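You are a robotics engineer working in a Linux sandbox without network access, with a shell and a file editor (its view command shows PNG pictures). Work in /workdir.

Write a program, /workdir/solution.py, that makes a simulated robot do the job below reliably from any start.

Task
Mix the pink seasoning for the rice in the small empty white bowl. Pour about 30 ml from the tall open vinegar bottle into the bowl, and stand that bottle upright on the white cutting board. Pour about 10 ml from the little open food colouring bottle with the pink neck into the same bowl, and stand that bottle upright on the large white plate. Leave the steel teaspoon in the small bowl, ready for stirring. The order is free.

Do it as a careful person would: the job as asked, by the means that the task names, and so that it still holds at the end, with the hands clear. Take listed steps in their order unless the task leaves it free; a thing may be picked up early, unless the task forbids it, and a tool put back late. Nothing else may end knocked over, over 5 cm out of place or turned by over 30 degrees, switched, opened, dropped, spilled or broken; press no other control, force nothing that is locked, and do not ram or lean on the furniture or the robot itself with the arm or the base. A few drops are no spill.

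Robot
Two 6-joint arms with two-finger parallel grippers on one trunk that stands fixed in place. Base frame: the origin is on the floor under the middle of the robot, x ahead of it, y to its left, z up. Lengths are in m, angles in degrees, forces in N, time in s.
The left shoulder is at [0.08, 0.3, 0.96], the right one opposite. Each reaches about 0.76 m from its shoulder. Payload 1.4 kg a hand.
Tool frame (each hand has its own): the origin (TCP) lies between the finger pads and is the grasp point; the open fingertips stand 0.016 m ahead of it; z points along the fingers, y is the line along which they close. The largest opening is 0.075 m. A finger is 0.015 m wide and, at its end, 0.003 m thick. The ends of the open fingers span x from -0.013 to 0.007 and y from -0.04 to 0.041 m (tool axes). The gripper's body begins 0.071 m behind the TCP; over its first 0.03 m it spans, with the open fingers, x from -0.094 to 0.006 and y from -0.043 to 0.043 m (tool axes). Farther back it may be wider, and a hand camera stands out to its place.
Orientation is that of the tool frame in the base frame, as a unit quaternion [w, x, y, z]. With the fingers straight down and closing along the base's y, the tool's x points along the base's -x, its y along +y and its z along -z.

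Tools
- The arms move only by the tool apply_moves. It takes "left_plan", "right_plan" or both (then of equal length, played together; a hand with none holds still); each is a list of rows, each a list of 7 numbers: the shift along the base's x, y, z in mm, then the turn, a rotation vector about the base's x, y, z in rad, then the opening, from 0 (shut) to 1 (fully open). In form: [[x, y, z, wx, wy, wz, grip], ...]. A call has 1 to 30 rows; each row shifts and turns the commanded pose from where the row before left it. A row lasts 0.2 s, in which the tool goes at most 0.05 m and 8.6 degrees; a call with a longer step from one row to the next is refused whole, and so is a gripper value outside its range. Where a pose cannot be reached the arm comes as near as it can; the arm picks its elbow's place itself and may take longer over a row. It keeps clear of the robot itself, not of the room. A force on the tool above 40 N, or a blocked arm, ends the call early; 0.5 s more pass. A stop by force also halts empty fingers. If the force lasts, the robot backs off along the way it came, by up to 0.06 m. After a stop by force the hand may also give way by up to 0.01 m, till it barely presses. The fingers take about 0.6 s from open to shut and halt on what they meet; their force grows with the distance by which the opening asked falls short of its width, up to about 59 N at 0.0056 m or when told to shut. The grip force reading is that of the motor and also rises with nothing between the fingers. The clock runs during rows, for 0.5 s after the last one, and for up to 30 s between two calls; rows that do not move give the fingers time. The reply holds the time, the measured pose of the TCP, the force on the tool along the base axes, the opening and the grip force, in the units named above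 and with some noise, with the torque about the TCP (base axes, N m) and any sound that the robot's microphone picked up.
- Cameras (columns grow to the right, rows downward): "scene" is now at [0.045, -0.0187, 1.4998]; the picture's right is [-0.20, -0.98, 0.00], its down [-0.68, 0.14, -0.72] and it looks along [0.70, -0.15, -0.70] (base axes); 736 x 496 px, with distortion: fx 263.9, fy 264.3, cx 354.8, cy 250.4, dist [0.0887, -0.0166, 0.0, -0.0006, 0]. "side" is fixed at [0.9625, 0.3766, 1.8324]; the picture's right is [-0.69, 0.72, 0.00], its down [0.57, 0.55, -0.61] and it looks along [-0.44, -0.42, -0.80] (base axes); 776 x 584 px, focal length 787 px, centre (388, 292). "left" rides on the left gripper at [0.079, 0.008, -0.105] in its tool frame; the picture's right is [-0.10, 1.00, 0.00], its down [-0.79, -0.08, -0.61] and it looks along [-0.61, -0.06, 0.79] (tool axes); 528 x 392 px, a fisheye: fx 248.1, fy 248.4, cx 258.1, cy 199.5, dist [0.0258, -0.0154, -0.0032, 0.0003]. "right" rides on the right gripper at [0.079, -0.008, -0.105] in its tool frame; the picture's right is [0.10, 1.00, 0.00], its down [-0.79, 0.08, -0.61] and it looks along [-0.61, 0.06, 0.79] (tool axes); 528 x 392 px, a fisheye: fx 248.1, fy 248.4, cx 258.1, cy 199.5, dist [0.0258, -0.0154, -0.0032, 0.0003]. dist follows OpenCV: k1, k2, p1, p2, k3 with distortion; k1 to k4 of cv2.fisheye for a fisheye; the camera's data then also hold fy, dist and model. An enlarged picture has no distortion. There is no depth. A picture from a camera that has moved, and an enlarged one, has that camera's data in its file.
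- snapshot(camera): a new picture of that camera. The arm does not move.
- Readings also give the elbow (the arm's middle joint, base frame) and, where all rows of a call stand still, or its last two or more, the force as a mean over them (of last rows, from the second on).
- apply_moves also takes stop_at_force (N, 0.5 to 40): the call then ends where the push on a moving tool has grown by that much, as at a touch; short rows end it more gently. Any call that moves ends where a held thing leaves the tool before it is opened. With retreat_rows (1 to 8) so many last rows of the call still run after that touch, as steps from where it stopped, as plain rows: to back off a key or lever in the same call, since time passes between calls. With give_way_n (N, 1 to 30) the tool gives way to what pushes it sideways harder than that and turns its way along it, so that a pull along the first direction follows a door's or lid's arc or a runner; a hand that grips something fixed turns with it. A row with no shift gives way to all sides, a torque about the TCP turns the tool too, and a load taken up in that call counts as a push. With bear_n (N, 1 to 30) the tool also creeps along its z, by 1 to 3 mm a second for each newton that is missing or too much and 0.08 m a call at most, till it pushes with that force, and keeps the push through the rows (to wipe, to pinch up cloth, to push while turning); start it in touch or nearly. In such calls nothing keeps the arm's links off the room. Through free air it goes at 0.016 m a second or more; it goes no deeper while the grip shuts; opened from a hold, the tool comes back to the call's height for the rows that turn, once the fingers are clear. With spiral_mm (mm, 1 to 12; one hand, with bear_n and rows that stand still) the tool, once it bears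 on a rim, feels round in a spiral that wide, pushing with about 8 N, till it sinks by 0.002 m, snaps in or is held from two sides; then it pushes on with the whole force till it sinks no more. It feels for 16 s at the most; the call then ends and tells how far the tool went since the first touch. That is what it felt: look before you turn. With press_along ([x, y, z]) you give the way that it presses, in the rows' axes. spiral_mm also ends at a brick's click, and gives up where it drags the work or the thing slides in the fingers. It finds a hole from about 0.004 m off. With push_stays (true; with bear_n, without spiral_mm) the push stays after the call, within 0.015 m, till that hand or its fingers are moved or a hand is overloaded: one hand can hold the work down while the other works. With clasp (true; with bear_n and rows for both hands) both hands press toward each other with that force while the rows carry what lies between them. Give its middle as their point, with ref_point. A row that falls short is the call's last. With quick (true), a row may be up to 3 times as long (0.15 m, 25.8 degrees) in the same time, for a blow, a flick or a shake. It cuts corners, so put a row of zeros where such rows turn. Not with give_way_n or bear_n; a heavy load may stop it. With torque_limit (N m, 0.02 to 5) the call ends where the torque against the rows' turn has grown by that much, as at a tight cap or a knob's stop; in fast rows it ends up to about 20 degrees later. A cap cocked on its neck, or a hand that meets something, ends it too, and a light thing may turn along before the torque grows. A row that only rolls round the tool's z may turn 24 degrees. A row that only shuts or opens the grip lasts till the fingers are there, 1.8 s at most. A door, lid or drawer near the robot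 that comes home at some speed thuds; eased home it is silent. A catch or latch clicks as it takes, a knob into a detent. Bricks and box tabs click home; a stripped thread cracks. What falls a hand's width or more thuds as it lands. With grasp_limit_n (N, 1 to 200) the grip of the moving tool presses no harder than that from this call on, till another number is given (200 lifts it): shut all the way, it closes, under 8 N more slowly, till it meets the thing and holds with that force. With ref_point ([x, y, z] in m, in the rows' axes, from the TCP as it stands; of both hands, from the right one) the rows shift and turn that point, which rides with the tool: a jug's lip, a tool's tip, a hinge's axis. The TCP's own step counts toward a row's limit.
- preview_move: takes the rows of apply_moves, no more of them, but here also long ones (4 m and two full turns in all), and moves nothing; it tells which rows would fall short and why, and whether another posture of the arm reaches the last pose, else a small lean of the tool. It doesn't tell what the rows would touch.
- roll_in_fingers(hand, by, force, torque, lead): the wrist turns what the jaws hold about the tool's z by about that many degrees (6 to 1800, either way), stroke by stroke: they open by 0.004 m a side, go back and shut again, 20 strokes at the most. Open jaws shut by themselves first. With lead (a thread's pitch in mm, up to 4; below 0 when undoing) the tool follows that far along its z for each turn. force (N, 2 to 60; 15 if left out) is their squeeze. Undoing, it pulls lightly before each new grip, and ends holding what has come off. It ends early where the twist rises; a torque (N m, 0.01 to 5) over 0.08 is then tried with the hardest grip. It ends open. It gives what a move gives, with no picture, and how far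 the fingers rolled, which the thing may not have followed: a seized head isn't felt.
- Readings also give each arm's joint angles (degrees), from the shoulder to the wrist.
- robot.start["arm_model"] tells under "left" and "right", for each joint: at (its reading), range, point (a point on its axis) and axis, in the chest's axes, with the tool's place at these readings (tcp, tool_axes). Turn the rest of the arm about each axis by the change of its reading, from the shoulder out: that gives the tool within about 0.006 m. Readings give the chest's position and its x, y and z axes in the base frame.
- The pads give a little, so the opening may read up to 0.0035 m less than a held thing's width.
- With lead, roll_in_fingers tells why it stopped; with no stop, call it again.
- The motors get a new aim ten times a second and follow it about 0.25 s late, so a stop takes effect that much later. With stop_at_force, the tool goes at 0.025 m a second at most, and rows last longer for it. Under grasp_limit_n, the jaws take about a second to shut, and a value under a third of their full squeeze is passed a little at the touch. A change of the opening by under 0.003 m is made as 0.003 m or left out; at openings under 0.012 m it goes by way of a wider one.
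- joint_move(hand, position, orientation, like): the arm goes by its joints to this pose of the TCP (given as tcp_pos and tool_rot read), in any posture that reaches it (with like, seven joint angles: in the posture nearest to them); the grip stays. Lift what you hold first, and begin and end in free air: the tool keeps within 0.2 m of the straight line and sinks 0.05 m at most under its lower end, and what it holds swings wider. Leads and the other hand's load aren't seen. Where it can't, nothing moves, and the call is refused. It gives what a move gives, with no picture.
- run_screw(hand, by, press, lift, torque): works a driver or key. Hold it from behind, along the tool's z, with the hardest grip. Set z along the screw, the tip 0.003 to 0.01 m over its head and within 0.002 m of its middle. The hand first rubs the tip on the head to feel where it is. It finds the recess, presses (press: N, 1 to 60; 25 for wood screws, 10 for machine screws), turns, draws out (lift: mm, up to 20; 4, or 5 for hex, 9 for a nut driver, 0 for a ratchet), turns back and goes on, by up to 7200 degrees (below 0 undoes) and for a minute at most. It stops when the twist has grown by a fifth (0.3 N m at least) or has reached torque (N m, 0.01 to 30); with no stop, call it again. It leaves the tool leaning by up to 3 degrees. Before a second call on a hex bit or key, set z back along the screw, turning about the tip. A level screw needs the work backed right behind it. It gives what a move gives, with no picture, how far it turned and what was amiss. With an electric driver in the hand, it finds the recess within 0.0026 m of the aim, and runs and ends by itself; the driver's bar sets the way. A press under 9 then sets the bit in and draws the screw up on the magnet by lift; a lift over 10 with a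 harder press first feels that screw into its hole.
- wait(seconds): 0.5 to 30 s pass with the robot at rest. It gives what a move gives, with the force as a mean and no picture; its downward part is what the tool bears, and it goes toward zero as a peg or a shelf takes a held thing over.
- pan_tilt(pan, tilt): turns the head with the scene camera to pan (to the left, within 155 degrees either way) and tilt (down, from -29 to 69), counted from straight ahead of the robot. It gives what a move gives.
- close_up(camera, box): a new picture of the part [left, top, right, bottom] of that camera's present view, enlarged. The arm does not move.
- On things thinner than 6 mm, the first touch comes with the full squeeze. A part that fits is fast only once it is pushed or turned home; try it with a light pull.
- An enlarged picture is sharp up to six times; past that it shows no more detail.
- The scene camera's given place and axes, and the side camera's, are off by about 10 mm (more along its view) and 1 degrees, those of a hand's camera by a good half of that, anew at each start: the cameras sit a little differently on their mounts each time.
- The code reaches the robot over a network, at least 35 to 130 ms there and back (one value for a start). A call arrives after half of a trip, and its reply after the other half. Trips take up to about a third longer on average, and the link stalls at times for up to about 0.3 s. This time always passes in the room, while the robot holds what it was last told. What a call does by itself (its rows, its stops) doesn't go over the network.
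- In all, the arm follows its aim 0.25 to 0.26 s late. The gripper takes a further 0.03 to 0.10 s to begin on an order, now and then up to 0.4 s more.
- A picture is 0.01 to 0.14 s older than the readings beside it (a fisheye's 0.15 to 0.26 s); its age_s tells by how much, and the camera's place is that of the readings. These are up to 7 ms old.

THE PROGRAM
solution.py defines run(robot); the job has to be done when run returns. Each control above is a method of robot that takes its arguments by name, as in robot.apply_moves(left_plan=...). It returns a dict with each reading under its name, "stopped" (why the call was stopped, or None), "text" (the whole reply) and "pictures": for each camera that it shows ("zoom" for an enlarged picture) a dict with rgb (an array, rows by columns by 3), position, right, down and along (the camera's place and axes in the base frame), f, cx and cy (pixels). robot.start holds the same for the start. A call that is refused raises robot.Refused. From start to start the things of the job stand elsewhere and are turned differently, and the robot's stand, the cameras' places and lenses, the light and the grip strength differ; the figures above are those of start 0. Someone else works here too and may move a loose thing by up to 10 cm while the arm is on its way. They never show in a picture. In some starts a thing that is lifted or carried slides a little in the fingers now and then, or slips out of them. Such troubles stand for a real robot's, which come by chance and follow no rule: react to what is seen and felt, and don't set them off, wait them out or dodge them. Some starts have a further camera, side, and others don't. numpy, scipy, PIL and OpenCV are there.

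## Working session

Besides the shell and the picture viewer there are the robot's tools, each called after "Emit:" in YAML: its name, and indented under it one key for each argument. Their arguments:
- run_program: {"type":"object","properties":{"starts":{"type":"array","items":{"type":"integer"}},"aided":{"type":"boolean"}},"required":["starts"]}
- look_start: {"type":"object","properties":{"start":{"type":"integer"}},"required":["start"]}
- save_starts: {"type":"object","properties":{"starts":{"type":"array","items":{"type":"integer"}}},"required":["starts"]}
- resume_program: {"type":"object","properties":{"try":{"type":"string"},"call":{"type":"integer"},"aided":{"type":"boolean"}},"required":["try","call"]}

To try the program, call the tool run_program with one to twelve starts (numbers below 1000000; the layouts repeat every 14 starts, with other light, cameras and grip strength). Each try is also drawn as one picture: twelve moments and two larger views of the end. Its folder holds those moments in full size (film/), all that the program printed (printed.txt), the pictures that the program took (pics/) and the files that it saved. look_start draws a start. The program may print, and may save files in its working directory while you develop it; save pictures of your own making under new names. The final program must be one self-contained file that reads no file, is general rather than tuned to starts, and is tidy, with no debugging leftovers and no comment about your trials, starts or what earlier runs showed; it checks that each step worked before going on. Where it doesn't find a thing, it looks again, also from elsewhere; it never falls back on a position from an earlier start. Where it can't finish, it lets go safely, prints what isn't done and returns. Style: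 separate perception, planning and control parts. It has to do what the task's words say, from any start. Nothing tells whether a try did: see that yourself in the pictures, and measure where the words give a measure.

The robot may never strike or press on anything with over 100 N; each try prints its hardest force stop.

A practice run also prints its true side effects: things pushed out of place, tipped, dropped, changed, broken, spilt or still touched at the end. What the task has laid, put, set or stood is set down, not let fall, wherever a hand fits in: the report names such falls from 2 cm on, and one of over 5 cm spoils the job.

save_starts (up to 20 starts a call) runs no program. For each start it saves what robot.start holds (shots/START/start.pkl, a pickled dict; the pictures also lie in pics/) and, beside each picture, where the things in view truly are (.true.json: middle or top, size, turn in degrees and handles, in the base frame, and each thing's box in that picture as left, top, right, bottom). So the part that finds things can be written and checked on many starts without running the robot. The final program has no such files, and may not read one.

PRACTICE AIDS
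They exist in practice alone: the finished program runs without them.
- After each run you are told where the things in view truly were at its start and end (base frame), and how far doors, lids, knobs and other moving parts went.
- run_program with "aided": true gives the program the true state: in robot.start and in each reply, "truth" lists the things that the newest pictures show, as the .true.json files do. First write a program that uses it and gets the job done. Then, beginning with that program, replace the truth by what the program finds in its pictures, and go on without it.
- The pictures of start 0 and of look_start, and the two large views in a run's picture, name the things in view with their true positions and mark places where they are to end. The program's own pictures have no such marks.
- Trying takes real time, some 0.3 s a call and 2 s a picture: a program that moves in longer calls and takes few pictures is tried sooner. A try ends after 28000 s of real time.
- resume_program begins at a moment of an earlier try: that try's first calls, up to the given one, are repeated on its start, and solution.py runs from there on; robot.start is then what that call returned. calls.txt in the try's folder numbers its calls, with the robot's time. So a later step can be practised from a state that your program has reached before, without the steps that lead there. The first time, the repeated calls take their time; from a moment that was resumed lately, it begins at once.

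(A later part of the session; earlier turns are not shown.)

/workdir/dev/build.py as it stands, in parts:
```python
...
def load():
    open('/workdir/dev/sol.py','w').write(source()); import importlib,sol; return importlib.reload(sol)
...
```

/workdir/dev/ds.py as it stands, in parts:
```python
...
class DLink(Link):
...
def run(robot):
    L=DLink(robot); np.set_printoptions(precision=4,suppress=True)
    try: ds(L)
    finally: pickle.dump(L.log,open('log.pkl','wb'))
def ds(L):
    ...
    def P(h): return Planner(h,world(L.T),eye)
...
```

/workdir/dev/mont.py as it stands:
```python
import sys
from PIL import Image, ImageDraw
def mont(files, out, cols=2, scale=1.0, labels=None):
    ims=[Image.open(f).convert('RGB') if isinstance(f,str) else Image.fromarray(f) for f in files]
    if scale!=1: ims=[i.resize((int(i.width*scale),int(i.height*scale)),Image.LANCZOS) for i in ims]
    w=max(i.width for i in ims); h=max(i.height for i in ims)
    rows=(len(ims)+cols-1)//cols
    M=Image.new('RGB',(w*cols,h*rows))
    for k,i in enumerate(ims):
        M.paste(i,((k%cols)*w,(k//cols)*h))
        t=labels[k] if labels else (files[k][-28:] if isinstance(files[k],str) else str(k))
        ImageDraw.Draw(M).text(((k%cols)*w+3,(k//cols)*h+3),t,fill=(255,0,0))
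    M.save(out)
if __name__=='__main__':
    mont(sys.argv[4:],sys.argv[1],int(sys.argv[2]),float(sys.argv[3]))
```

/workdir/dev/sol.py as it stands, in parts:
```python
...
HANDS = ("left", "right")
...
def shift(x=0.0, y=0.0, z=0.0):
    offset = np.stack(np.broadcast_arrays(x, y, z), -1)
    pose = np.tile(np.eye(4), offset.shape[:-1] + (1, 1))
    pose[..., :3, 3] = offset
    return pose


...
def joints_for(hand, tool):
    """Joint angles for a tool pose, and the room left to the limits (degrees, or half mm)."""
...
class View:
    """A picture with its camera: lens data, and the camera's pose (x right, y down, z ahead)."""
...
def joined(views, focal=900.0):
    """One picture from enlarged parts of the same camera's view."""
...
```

```bash
cd /workdir/dev; cat > q2.py <<'E'
import pickle,numpy as np,build
S=build.load(); globals().update(vars(S))
np.set_printoptions(precision=3,suppress=True,linewidth=170)
for s in range(20):
    r=pickle.load(open(f'../shots/{s}/start.pkl','rb'))
    o=[]
    for h in HANDS:
        w,x,y,z=r[h+'_tool_rot']; P=shift(*r[h+'_tcp_pos']); P[:3,:3]=Rotation.from_quat([x,y,z,w]).as_matrix()
        o.append(f"{r[h+'_tcp_pos']} {r[h+'_joint angles']} room {joints_for(h,shift(z=.13)@P)[1]:.0f}")
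    print(s,*o)
for s in range(14):
    L=pickle.load(open(f'../runs/{"012" if s<2 else "013"}_start{s}/log.pkl','rb')); e=L[0]; print(s,e['state']['left_tcp_pos'],e['state']['right_tcp_pos'],e['state']['time'])
E
python3 q2.py; head -12 ../runs/013_start6/calls.txt
```

```text
0 [0.3025, 0.3001, 0.8868] [0.3, 7.8, 0.0, 118.0, 54.9, 90.4, -0.3] room 3 [0.3078, -0.2997, 0.8844] [-0.2, 7.9, 0.0, 118.3, 53.2, 89.5, -0.2] room 5
1 [0.2901, 0.377, 0.8881] [-15.4, 7.1, 0.0, 118.6, 54.8, 90.4, -15.9] room 4 [0.2992, -0.2462, 0.8841] [10.9, 7.7, 0.0, 118.7, 53.6, 90.3, 10.9] room 5
2 [0.2991, 0.2439, 0.8848] [10.9, 7.6, 0.0, 118.6, 53.6, 89.4, 10.9] room 5 [0.3, -0.2457, 0.8844] [11.0, 7.7, 0.0, 118.7, 53.5, 90.4, 10.9] room 5
3 [0.2937, 0.3759, 0.8842] [-15.4, 7.3, 0.0, 119.1, 53.3, 89.7, -16.0] room 5 [0.3005, -0.2451, 0.8842] [11.0, 7.7, 0.0, 118.7, 53.3, 90.2, 11.0] room 5
4 [0.3048, 0.2997, 0.8846] [0.3, 8.0, 0.0, 118.4, 53.8, 90.2, -0.3] room 4 [0.3024, -0.3001, 0.8842] [0.2, 8.0, 0.0, 118.5, 54.3, 90.4, -0.1] room 4
5 [0.2995, 0.2441, 0.8842] [11.0, 7.6, 0.0, 118.8, 53.3, 89.7, 11.0] room 5 [0.2924, -0.3776, 0.8845] [-15.5, 7.3, 0.0, 119.1, 53.4, 90.3, -16.0] room 5
6 [0.2385, 0.4616, 1.0342] [-36.2, 1.4, 0.0, 90.8, 87.5, 89.7, -36.0] room -41 [0.299, -0.2421, 0.8843] [11.4, 7.7, 0.0, 118.7, 53.5, 89.7, 11.0] room 5
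7 [0.3022, 0.2983, 0.8894] [0.3, 7.7, 0.0, 117.7, 55.5, 89.7, -0.3] room 3 [0.3071, -0.3002, 0.8848] [0.2, 7.8, 0.0, 118.3, 53.4, 90.4, -0.3] room 5
8 [0.2988, 0.2462, 0.8844] [11.0, 7.6, 0.0, 118.7, 53.7, 90.3, 10.9] room 5 [0.2935, -0.3762, 0.8842] [-15.5, 7.3, 0.0, 119.0, 53.4, 89.8, -15.5] room 5
9 [0.2993, 0.2462, 0.8845] [11.0, 7.6, 0.0, 118.7, 53.7, 90.4, 11.0] room 5 [0.3, -0.2443, 0.8844] [11.5, 7.6, 0.0, 118.7, 53.4, 90.4, 10.9] room 5
10 [0.3039, 0.3002, 0.8903] [0.3, 7.5, 0.0, 117.5, 55.4, 90.4, -0.3] room 3 [0.3068, -0.3021, 0.8846] [-0.3, 7.9, 0.0, 118.3, 53.4, 90.3, -0.3] room 5
11 [0.3027, 0.3002, 0.891] [-0.3, 7.5, 0.0, 117.4, 55.8, 89.6, -0.2] room 3 [0.3066, -0.2384, 0.889] [11.7, 7.4, 0.0, 117.6, 53.1, 89.4, 11.5] room 5
12 [0.3055, 0.2999, 0.8852] [0.3, 7.9, 0.0, 118.3, 53.8, 90.3, -0.2] room 4 [0.3062, -0.2979, 0.8845] [0.3, 7.9, 0.0, 118.3, 53.5, 89.7, -0.3] room 5
13 [0.3013, 0.2437, 0.885] [10.9, 7.5, 0.0, 118.6, 53.1, 89.6, 11.0] room 5 [0.2918, -0.3778, 0.8842] [-15.4, 7.3, 0.0, 119.1, 53.6, 90.3, -16.1] room 5
14 [0.3021, 0.3, 0.8872] [0.3, 7.8, 0.0, 118.0, 55.0, 90.4, -0.3] room 3 [0.308, -0.2997, 0.8846] [-0.2, 7.9, 0.0, 118.3, 53.2, 89.5, -0.2] room 5
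15 [0.2888, 0.3764, 0.8876] [-15.4, 7.1, 0.0, 118.7, 55.0, 90.3, -15.9] room 3 [0.2994, -0.2463, 0.8843] [10.9, 7.6, 0.0, 118.7, 53.5, 90.3, 10.9] room 5
16 [0.2989, 0.2457, 0.8843] [11.0, 7.6, 0.0, 118.8, 53.6, 90.2, 10.9] room 5 [0.2991, -0.2441, 0.8845] [11.0, 7.6, 0.0, 118.7, 53.6, 89.6, 10.9] room 5
17 [0.2935, 0.3761, 0.8852] [-15.4, 7.2, 0.0, 119.0, 53.5, 89.7, -16.0] room 5 [0.3004, -0.2439, 0.8846] [10.9, 7.6, 0.0, 118.6, 53.3, 89.6, 10.9] room 5
18 [0.3045, 0.3011, 0.8844] [-0.1, 7.9, 0.0, 118.4, 53.8, 90.2, -0.3] room 5 [0.3045, -0.3006, 0.8842] [-0.2, 8.0, 0.0, 118.4, 53.8, 89.8, -0.1] room 4
19 [0.2996, 0.2458, 0.8843] [11.0, 7.6, 0.0, 118.8, 53.4, 90.2, 11.0] room 5 [0.2921, -0.378, 0.8843] [-15.5, 7.3, 0.0, 119.1, 53.5, 90.4, -15.9] room 5
0 [0.2493, 0.6288, 1.1777] [0.2518, -0.6294, 1.1798] 13.2
1 [0.2494, 0.6291, 1.178] [0.2513, -0.6301, 1.1779] 13.3
2 [0.2513, 0.6298, 1.1792] [0.2506, -0.6298, 1.1794] 13.2
3 [0.2513, 0.6293, 1.1783] [0.2512, -0.6286, 1.178] 13.3
4 [0.2504, 0.6294, 1.1784] [0.2505, -0.6284, 1.1789] 12.9
5 [0.2507, 0.6288, 1.1778] [0.2501, -0.6293, 1.1771] 13.7
6 [0.2525, 0.6277, 1.052] [0.2518, -0.6297, 1.1771] 12.3
7 [0.2515, 0.6293, 1.1773] [0.251, -0.6288, 1.1789] 13.1
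8 [0.2507, 0.6299, 1.1782] [0.2505, -0.6295, 1.1786] 13.4
9 [0.2497, 0.6294, 1.1787] [0.2523, -0.6291, 1.1791] 13.4
10 [0.2498, 0.6295, 1.1796] [0.252, -0.6301, 1.1761] 13.1
11 [0.2506, 0.6303, 1.1754] [0.2516, -0.6296, 1.1793] 13.2
12 [0.252, 0.629, 1.177] [0.2508, -0.6293, 1.1775] 13.1
13 [0.2519, 0.6276, 1.1762] [0.2518, -0.6273, 1.1797] 13.0
1 1.0 s apply_moves
2 5.0 s apply_moves
3 6.9 s apply_moves
4 11.1 s apply_moves
5 12.3 s pan_tilt
6 12.3 s snapshot
7 12.4 s close_up
8 12.4 s close_up
9 13.4 s apply_moves
10 13.5 s snapshot
11 13.5 s close_up
12 14.7 s apply_moves
```

```bash
cd /workdir/dev; cat > dsl.py <<'E'
import pickle,numpy as np,build,cv2,sys,time,functools
from mont import mont
np.set_printoptions(precision=3,suppress=True,linewidth=190)
S=build.load(); globals().update({k:v for k,v in vars(S).items() if not k.startswith('__')})
exec(open('/workdir/dev/ds.py').read().split('def run(')[0])
def log(s): return pickle.load(open(f'/workdir/runs/{"012" if s<2 else "013"}_start{s}/log.pkl','rb'))
def P(e): return list(e['pics'].values())[0]
def reading(e,h):
    w,x,y,z=e['state'][h+'_tool_rot']; p=shift(*e['state'][h+'_tcp_pos']); p[:3,:3]=Rotation.from_quat([x,y,z,w]).as_matrix(); return p
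def U(a): return np.clip(a,0,255).astype(np.uint8)
E
cat > q3.py <<'E'
from dsl import *
ims=[];lab=[]
for s in (4,11,7):
    for e in log(s):
        if e.get('B')=='vinegar' and e['tag'] in('station0.06','held','rest','hover'): ims.append(P(e)['rgb']); lab.append(f"{s} {e['tag']} tilt {e['T']['rice vinegar bottle']['tilt']}")
mont(ims,'../view/a.png',4,.7,lab)
E
python3 q3.py
```

```text
(no output)
```

View /workdir/view/a.png

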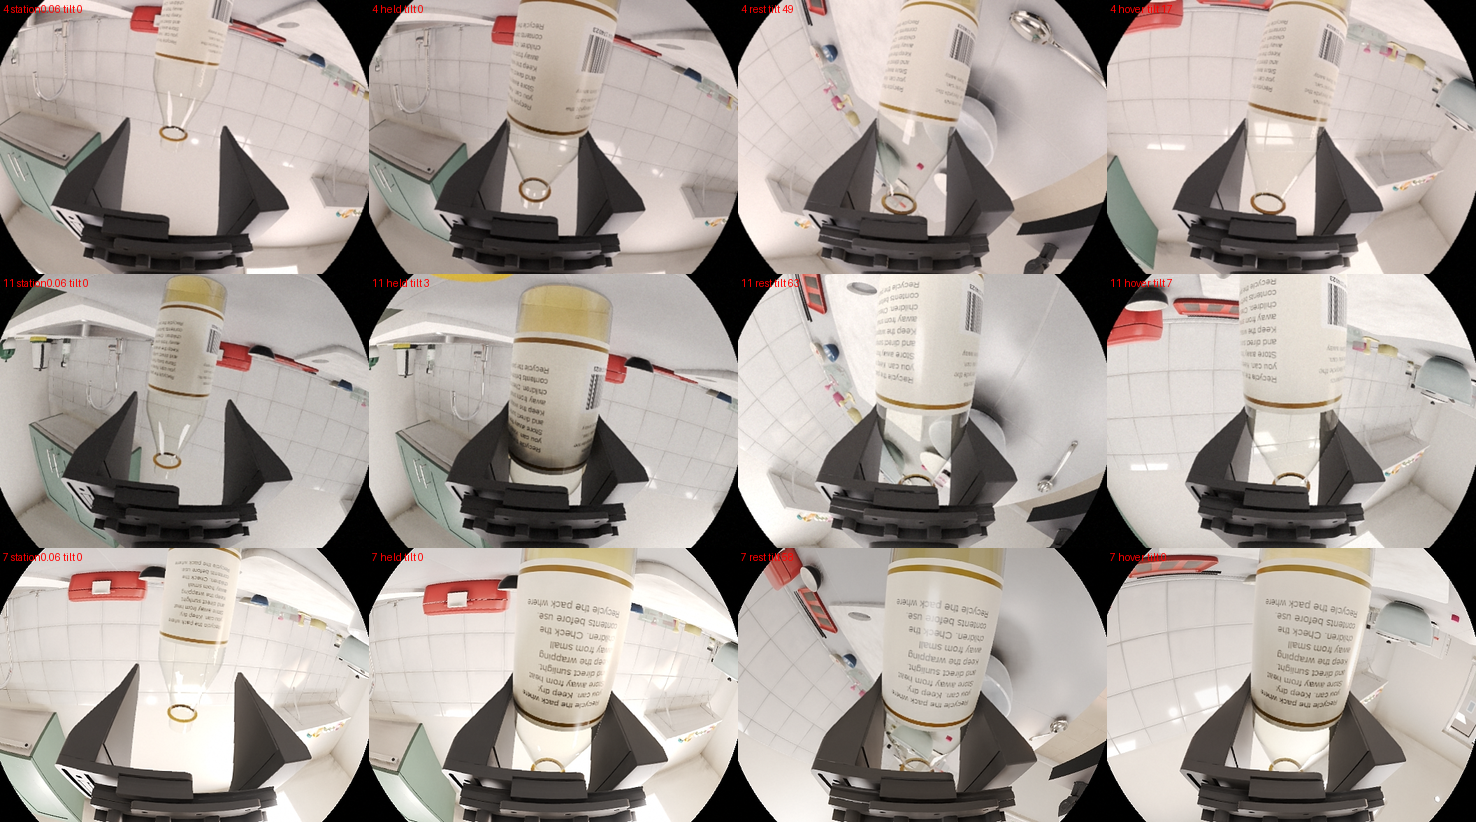

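```bash
cd /workdir/dev; cat > q4.py <<'E'
from dsl import *
ims=[];lab=[];ms=[]
for s in range(14):
    L=log(s)
    if s in(0,3,5,7,9,11):
      for e in L:
        if e['tag'] in('cal1','cal2'): ims.append(P(e)['rgb']); lab.append(f"{s} {e['tag']}")
    if s in (3,7,9,12):
        v=joined([View(P(e)) for e in L[1:3]]); ms.append(U(v.rgb))
print(ims[0].shape,ms[0].shape)
mont(ims,'../view/a.png',4,.55,lab); mont(ms,'../view/b.png',2,.62)
E
python3 q4.py
```

```text
(528, 528, 3) (681, 1728, 3)
```

View /workdir/view/a.png

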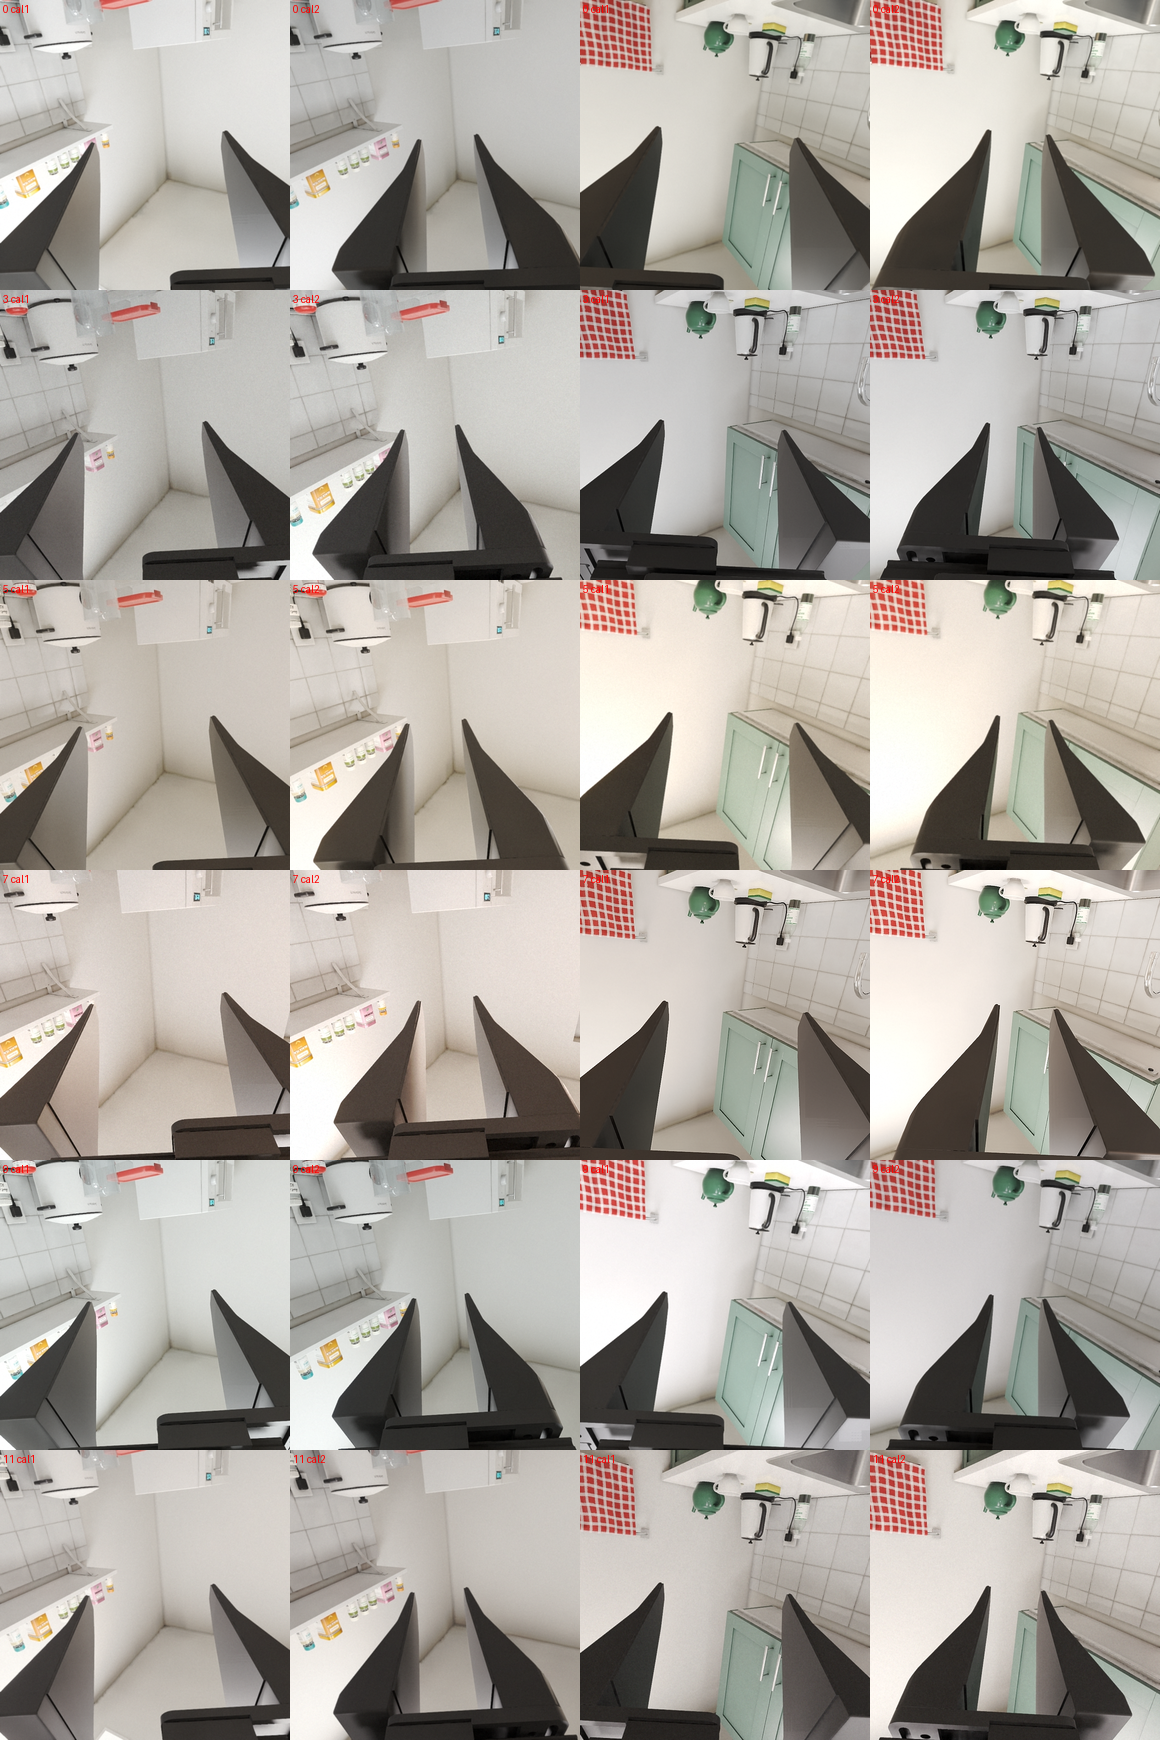

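View /workdir/view/b.png

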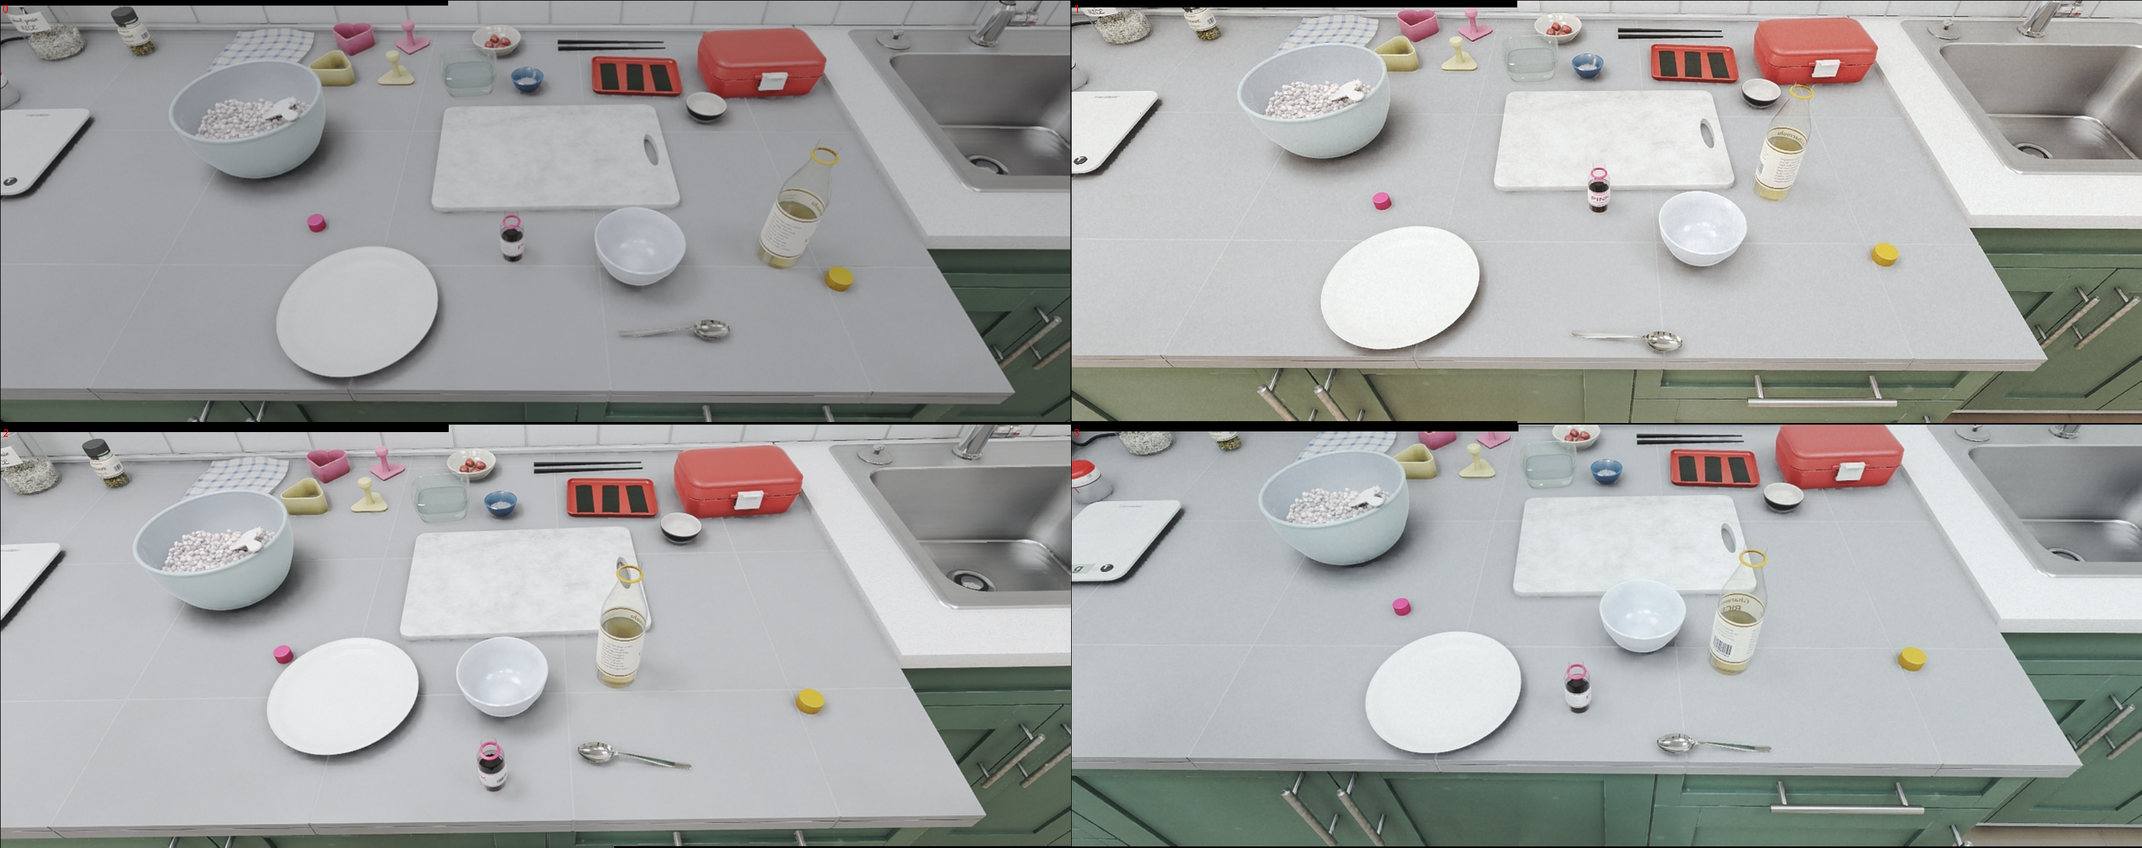

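```bash
cd /workdir/dev; cat > q5.py <<'E'
from dsl import *
ims=[];lab=[]
for s in (0,3,4,9,12):
    L=log(s)
    for t in('spoon hover','spoon lifted','spoon over','endbowl'):
        e=[e for e in L if e['tag']==t][-1]; im=P(e)['rgb']
        if t=='endbowl': im=cv2.resize(im,None,fx=392/im.shape[0],fy=392/im.shape[0],interpolation=cv2.INTER_AREA)[:,:528]
        ims.append(im); lab.append(f"{s} {t}")
mont(ims,'../view/a.png',4,.6,lab)
E
python3 q5.py
```

```text
(no output)
```

View /workdir/view/a.png

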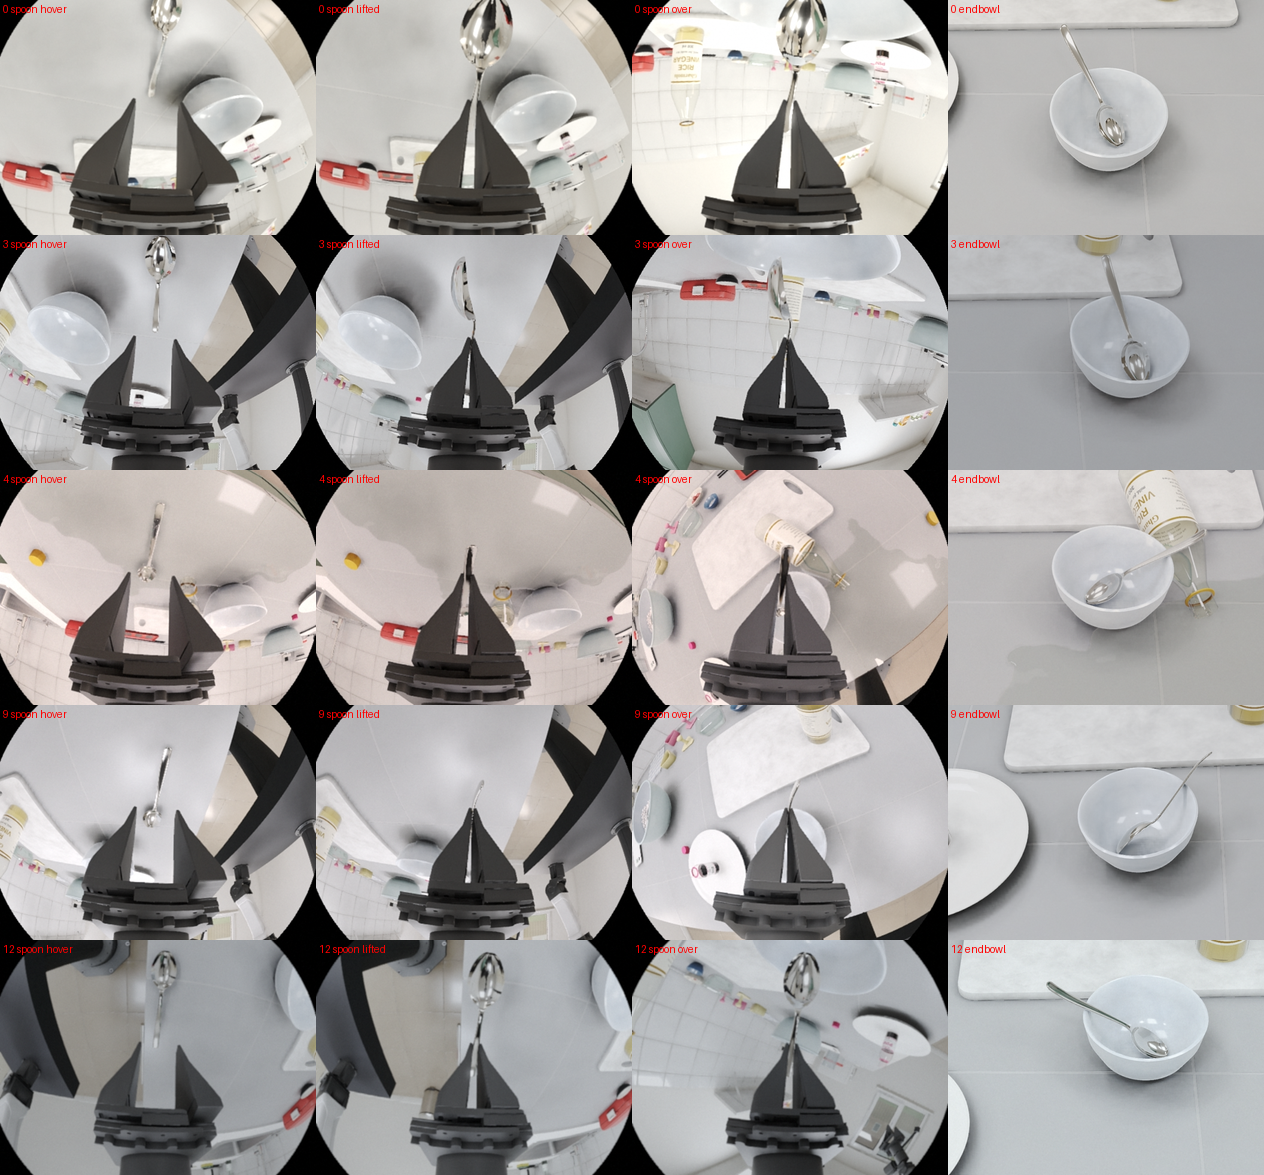

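```bash
cd /workdir/dev; cat cal.py | cut -c1-230; cat ed.py; cat t1.py | head -20; ls ../runs/008_start3 ../runs/011_start3 | head -30
```

```text
from t1 import *
from scipy.optimize import least_squares
from scipy.ndimage import map_coordinates, gaussian_filter1d
def circ(c,r,z,a): return np.stack([c[0]+r*np.cos(a),c[1]+r*np.sin(a),z+0*a],-1)
def samp(im,u): return map_coordinates(im,[u[...,1],u[...,0]],order=1,mode='nearest')
def rim(c,xy,draw=None):
    g=c.rgb.astype(np.float32).mean(2); x=np.r_[xy,.959]
    far=np.arctan2(*(xy-c.C[:2])[::-1])
    a=far+np.radians(np.arange(-180,180,3.))
    for reach in(.025,.006,.002):
        rr=np.arange(-reach,reach,.0002)
        U=c.proj(circ(x,.0583+rr[None],x[2],a[:,None]+0*rr))
        P=-gaussian_filter1d(samp(g,U),2,axis=1,order=1)
        if reach>.01:
            best=max((np.clip(P[np.arange(len(a)),np.clip(((dx*np.cos(a)+dy*np.sin(a)+reach)/.0002).astype(int),0,len(rr)-1)],0,1).mean(),dx,dy) for dx in np.arange(-.024,.024,.0007) for dy in np.arange(-.024,.024,.0007))
            x[:2]+=best[1:]; continue
        k=P.argmax(1); u=U[np.arange(len(a)),k]
        f=lambda p:np.linalg.norm(c.hit(u,p[2])[:,:2]-p[:2],axis=1)-.0583
        s=least_squares(f,x,loss='cauchy',f_scale=.0004,x_scale=.001); x=s.x
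    if draw is not None:
        for p in u: cv2.circle(draw,tuple(np.round(p).astype(int)),1,(0,0,255),-1)
    return x,np.median(abs(s.fun))
def pool(c,x,draw=None,thr=.8):
    g=c.rgb[...,1].astype(np.float32)
    far=np.arctan2(*(x[:2]-c.C[:2])[::-1])
    m=np.zeros(g.shape,np.uint8); cv2.fillPoly(m,[np.round(c.proj(circ(x,.0535,x[2]+.001,np.linspace(0,2*np.pi,90)))).astype(np.int32)],1)
    wall=np.percentile(g[m>0],90)
    d=((g<wall*thr)&(m>0)).astype(np.uint8); d=cv2.morphologyEx(d,cv2.MORPH_OPEN,np.ones((7,7),np.uint8))
    n,lab,st,_=cv2.connectedComponentsWithStats(d); 
    if n<2: return None
    red=[((lab==k)&(g<wall*.3)).sum() for k in range(1,n)]; k=1+np.argmax(red)
    cs=max(cv2.findContours((lab==k).astype(np.uint8),cv2.RETR_EXTERNAL,cv2.CHAIN_APPROX_NONE)[0],key=len)[:,0].astype(float)
    me=cv2.erode(m,np.ones((7,7),np.uint8)); u=cs[me[cs[:,1].astype(int),cs[:,0].astype(int)]>0]
    f=lambda p:np.linalg.norm(c.hit(u,x[2]-.059+p[1])[:,:2]-x[:2]-p[2]*np.array([-np.sin(far),np.cos(far)]),axis=1)-p[0]
    s=least_squares(f,[.035,.02,0],loss='cauchy',f_scale=.0005,x_scale=.001)
    if draw is not None:
        for p in u[::4]: cv2.circle(draw,tuple(np.round(p).astype(int)),1,(0,255,0),-1)
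    return s.x+[.0002,0,0],np.median(abs(s.fun))
if __name__=='__main__':
    ims=[]
    for run,I in(('009_start3',[226,227]),('010_start3',[2,3,70,122,153,154]),('011_start3',[20,22,35,37,52,67,82,97,116,120,140,141])):
        L=pickle.load(open(f'../runs/{run}/log.pkl','rb'))
        for i in I:
            e=L[i]; c=Cam(list(e['pics'].values())[0]); b=np.array(e['T']['small rice bowl']['centre'][:2]); dr=c.rgb.copy()
            x,r=rim(c,b,dr); p=pool(c,x,dr); p2=pool(c,x,None,.5)
            print(run,i,e['args']['camera'],((x-np.r_[b,.959])*1000).round(1),round(r*1000,2),(p[0]*1000).round(1),round(p[1]*1000,2),(p2[0]*1000).round(1)); ims.append(dr)
    mont(ims[::2],'../view/a.png',4,.5)
def sub(f,a,b):
    f={'h':'parts/00_head.py','g':'parts/10_geometry.py','v':'parts/20_perception.py','p':'parts/30_planning.py','c':'parts/40_control.py','j':'parts/50_job.py'}.get(f,f)
    f='/workdir/dev/'+f; s=open(f).read(); assert s.count(a)>=1,(f,a); open(f,'w').write(s.replace(a,b))
from lib import *
from mont import mont
def pic(run,i):
    L=pickle.load(open(f'../runs/{run}/log.pkl','rb')); e=L[i]; return Cam(list(e['pics'].values())[0]),e
if __name__=='__main__':
    ims=[]
    for run,i,box in(('011_start3',140,(230,80,580,400)),('011_start3',22,(230,80,580,400)),('011_start3',37,(230,80,580,400)),('010_start3',2,(230,80,580,400))):
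        c,e=pic(run,i); ims.append(cv2.resize(c.rgb[box[1]:box[3],box[0]:box[2]],None,fx=2.2,fy=2.2,interpolation=cv2.INTER_CUBIC))
        print(c.K,c.C,e['T']['small rice bowl'])
    mont(ims,'../view/a.png',2)
../runs/008_start3:
calls.txt
film
film.png
log.pkl
pics
printed.txt
solution.py

../runs/011_start3:
calls.txt
film
film.png
log.pkl
pics
printed.txt
solution.py
```

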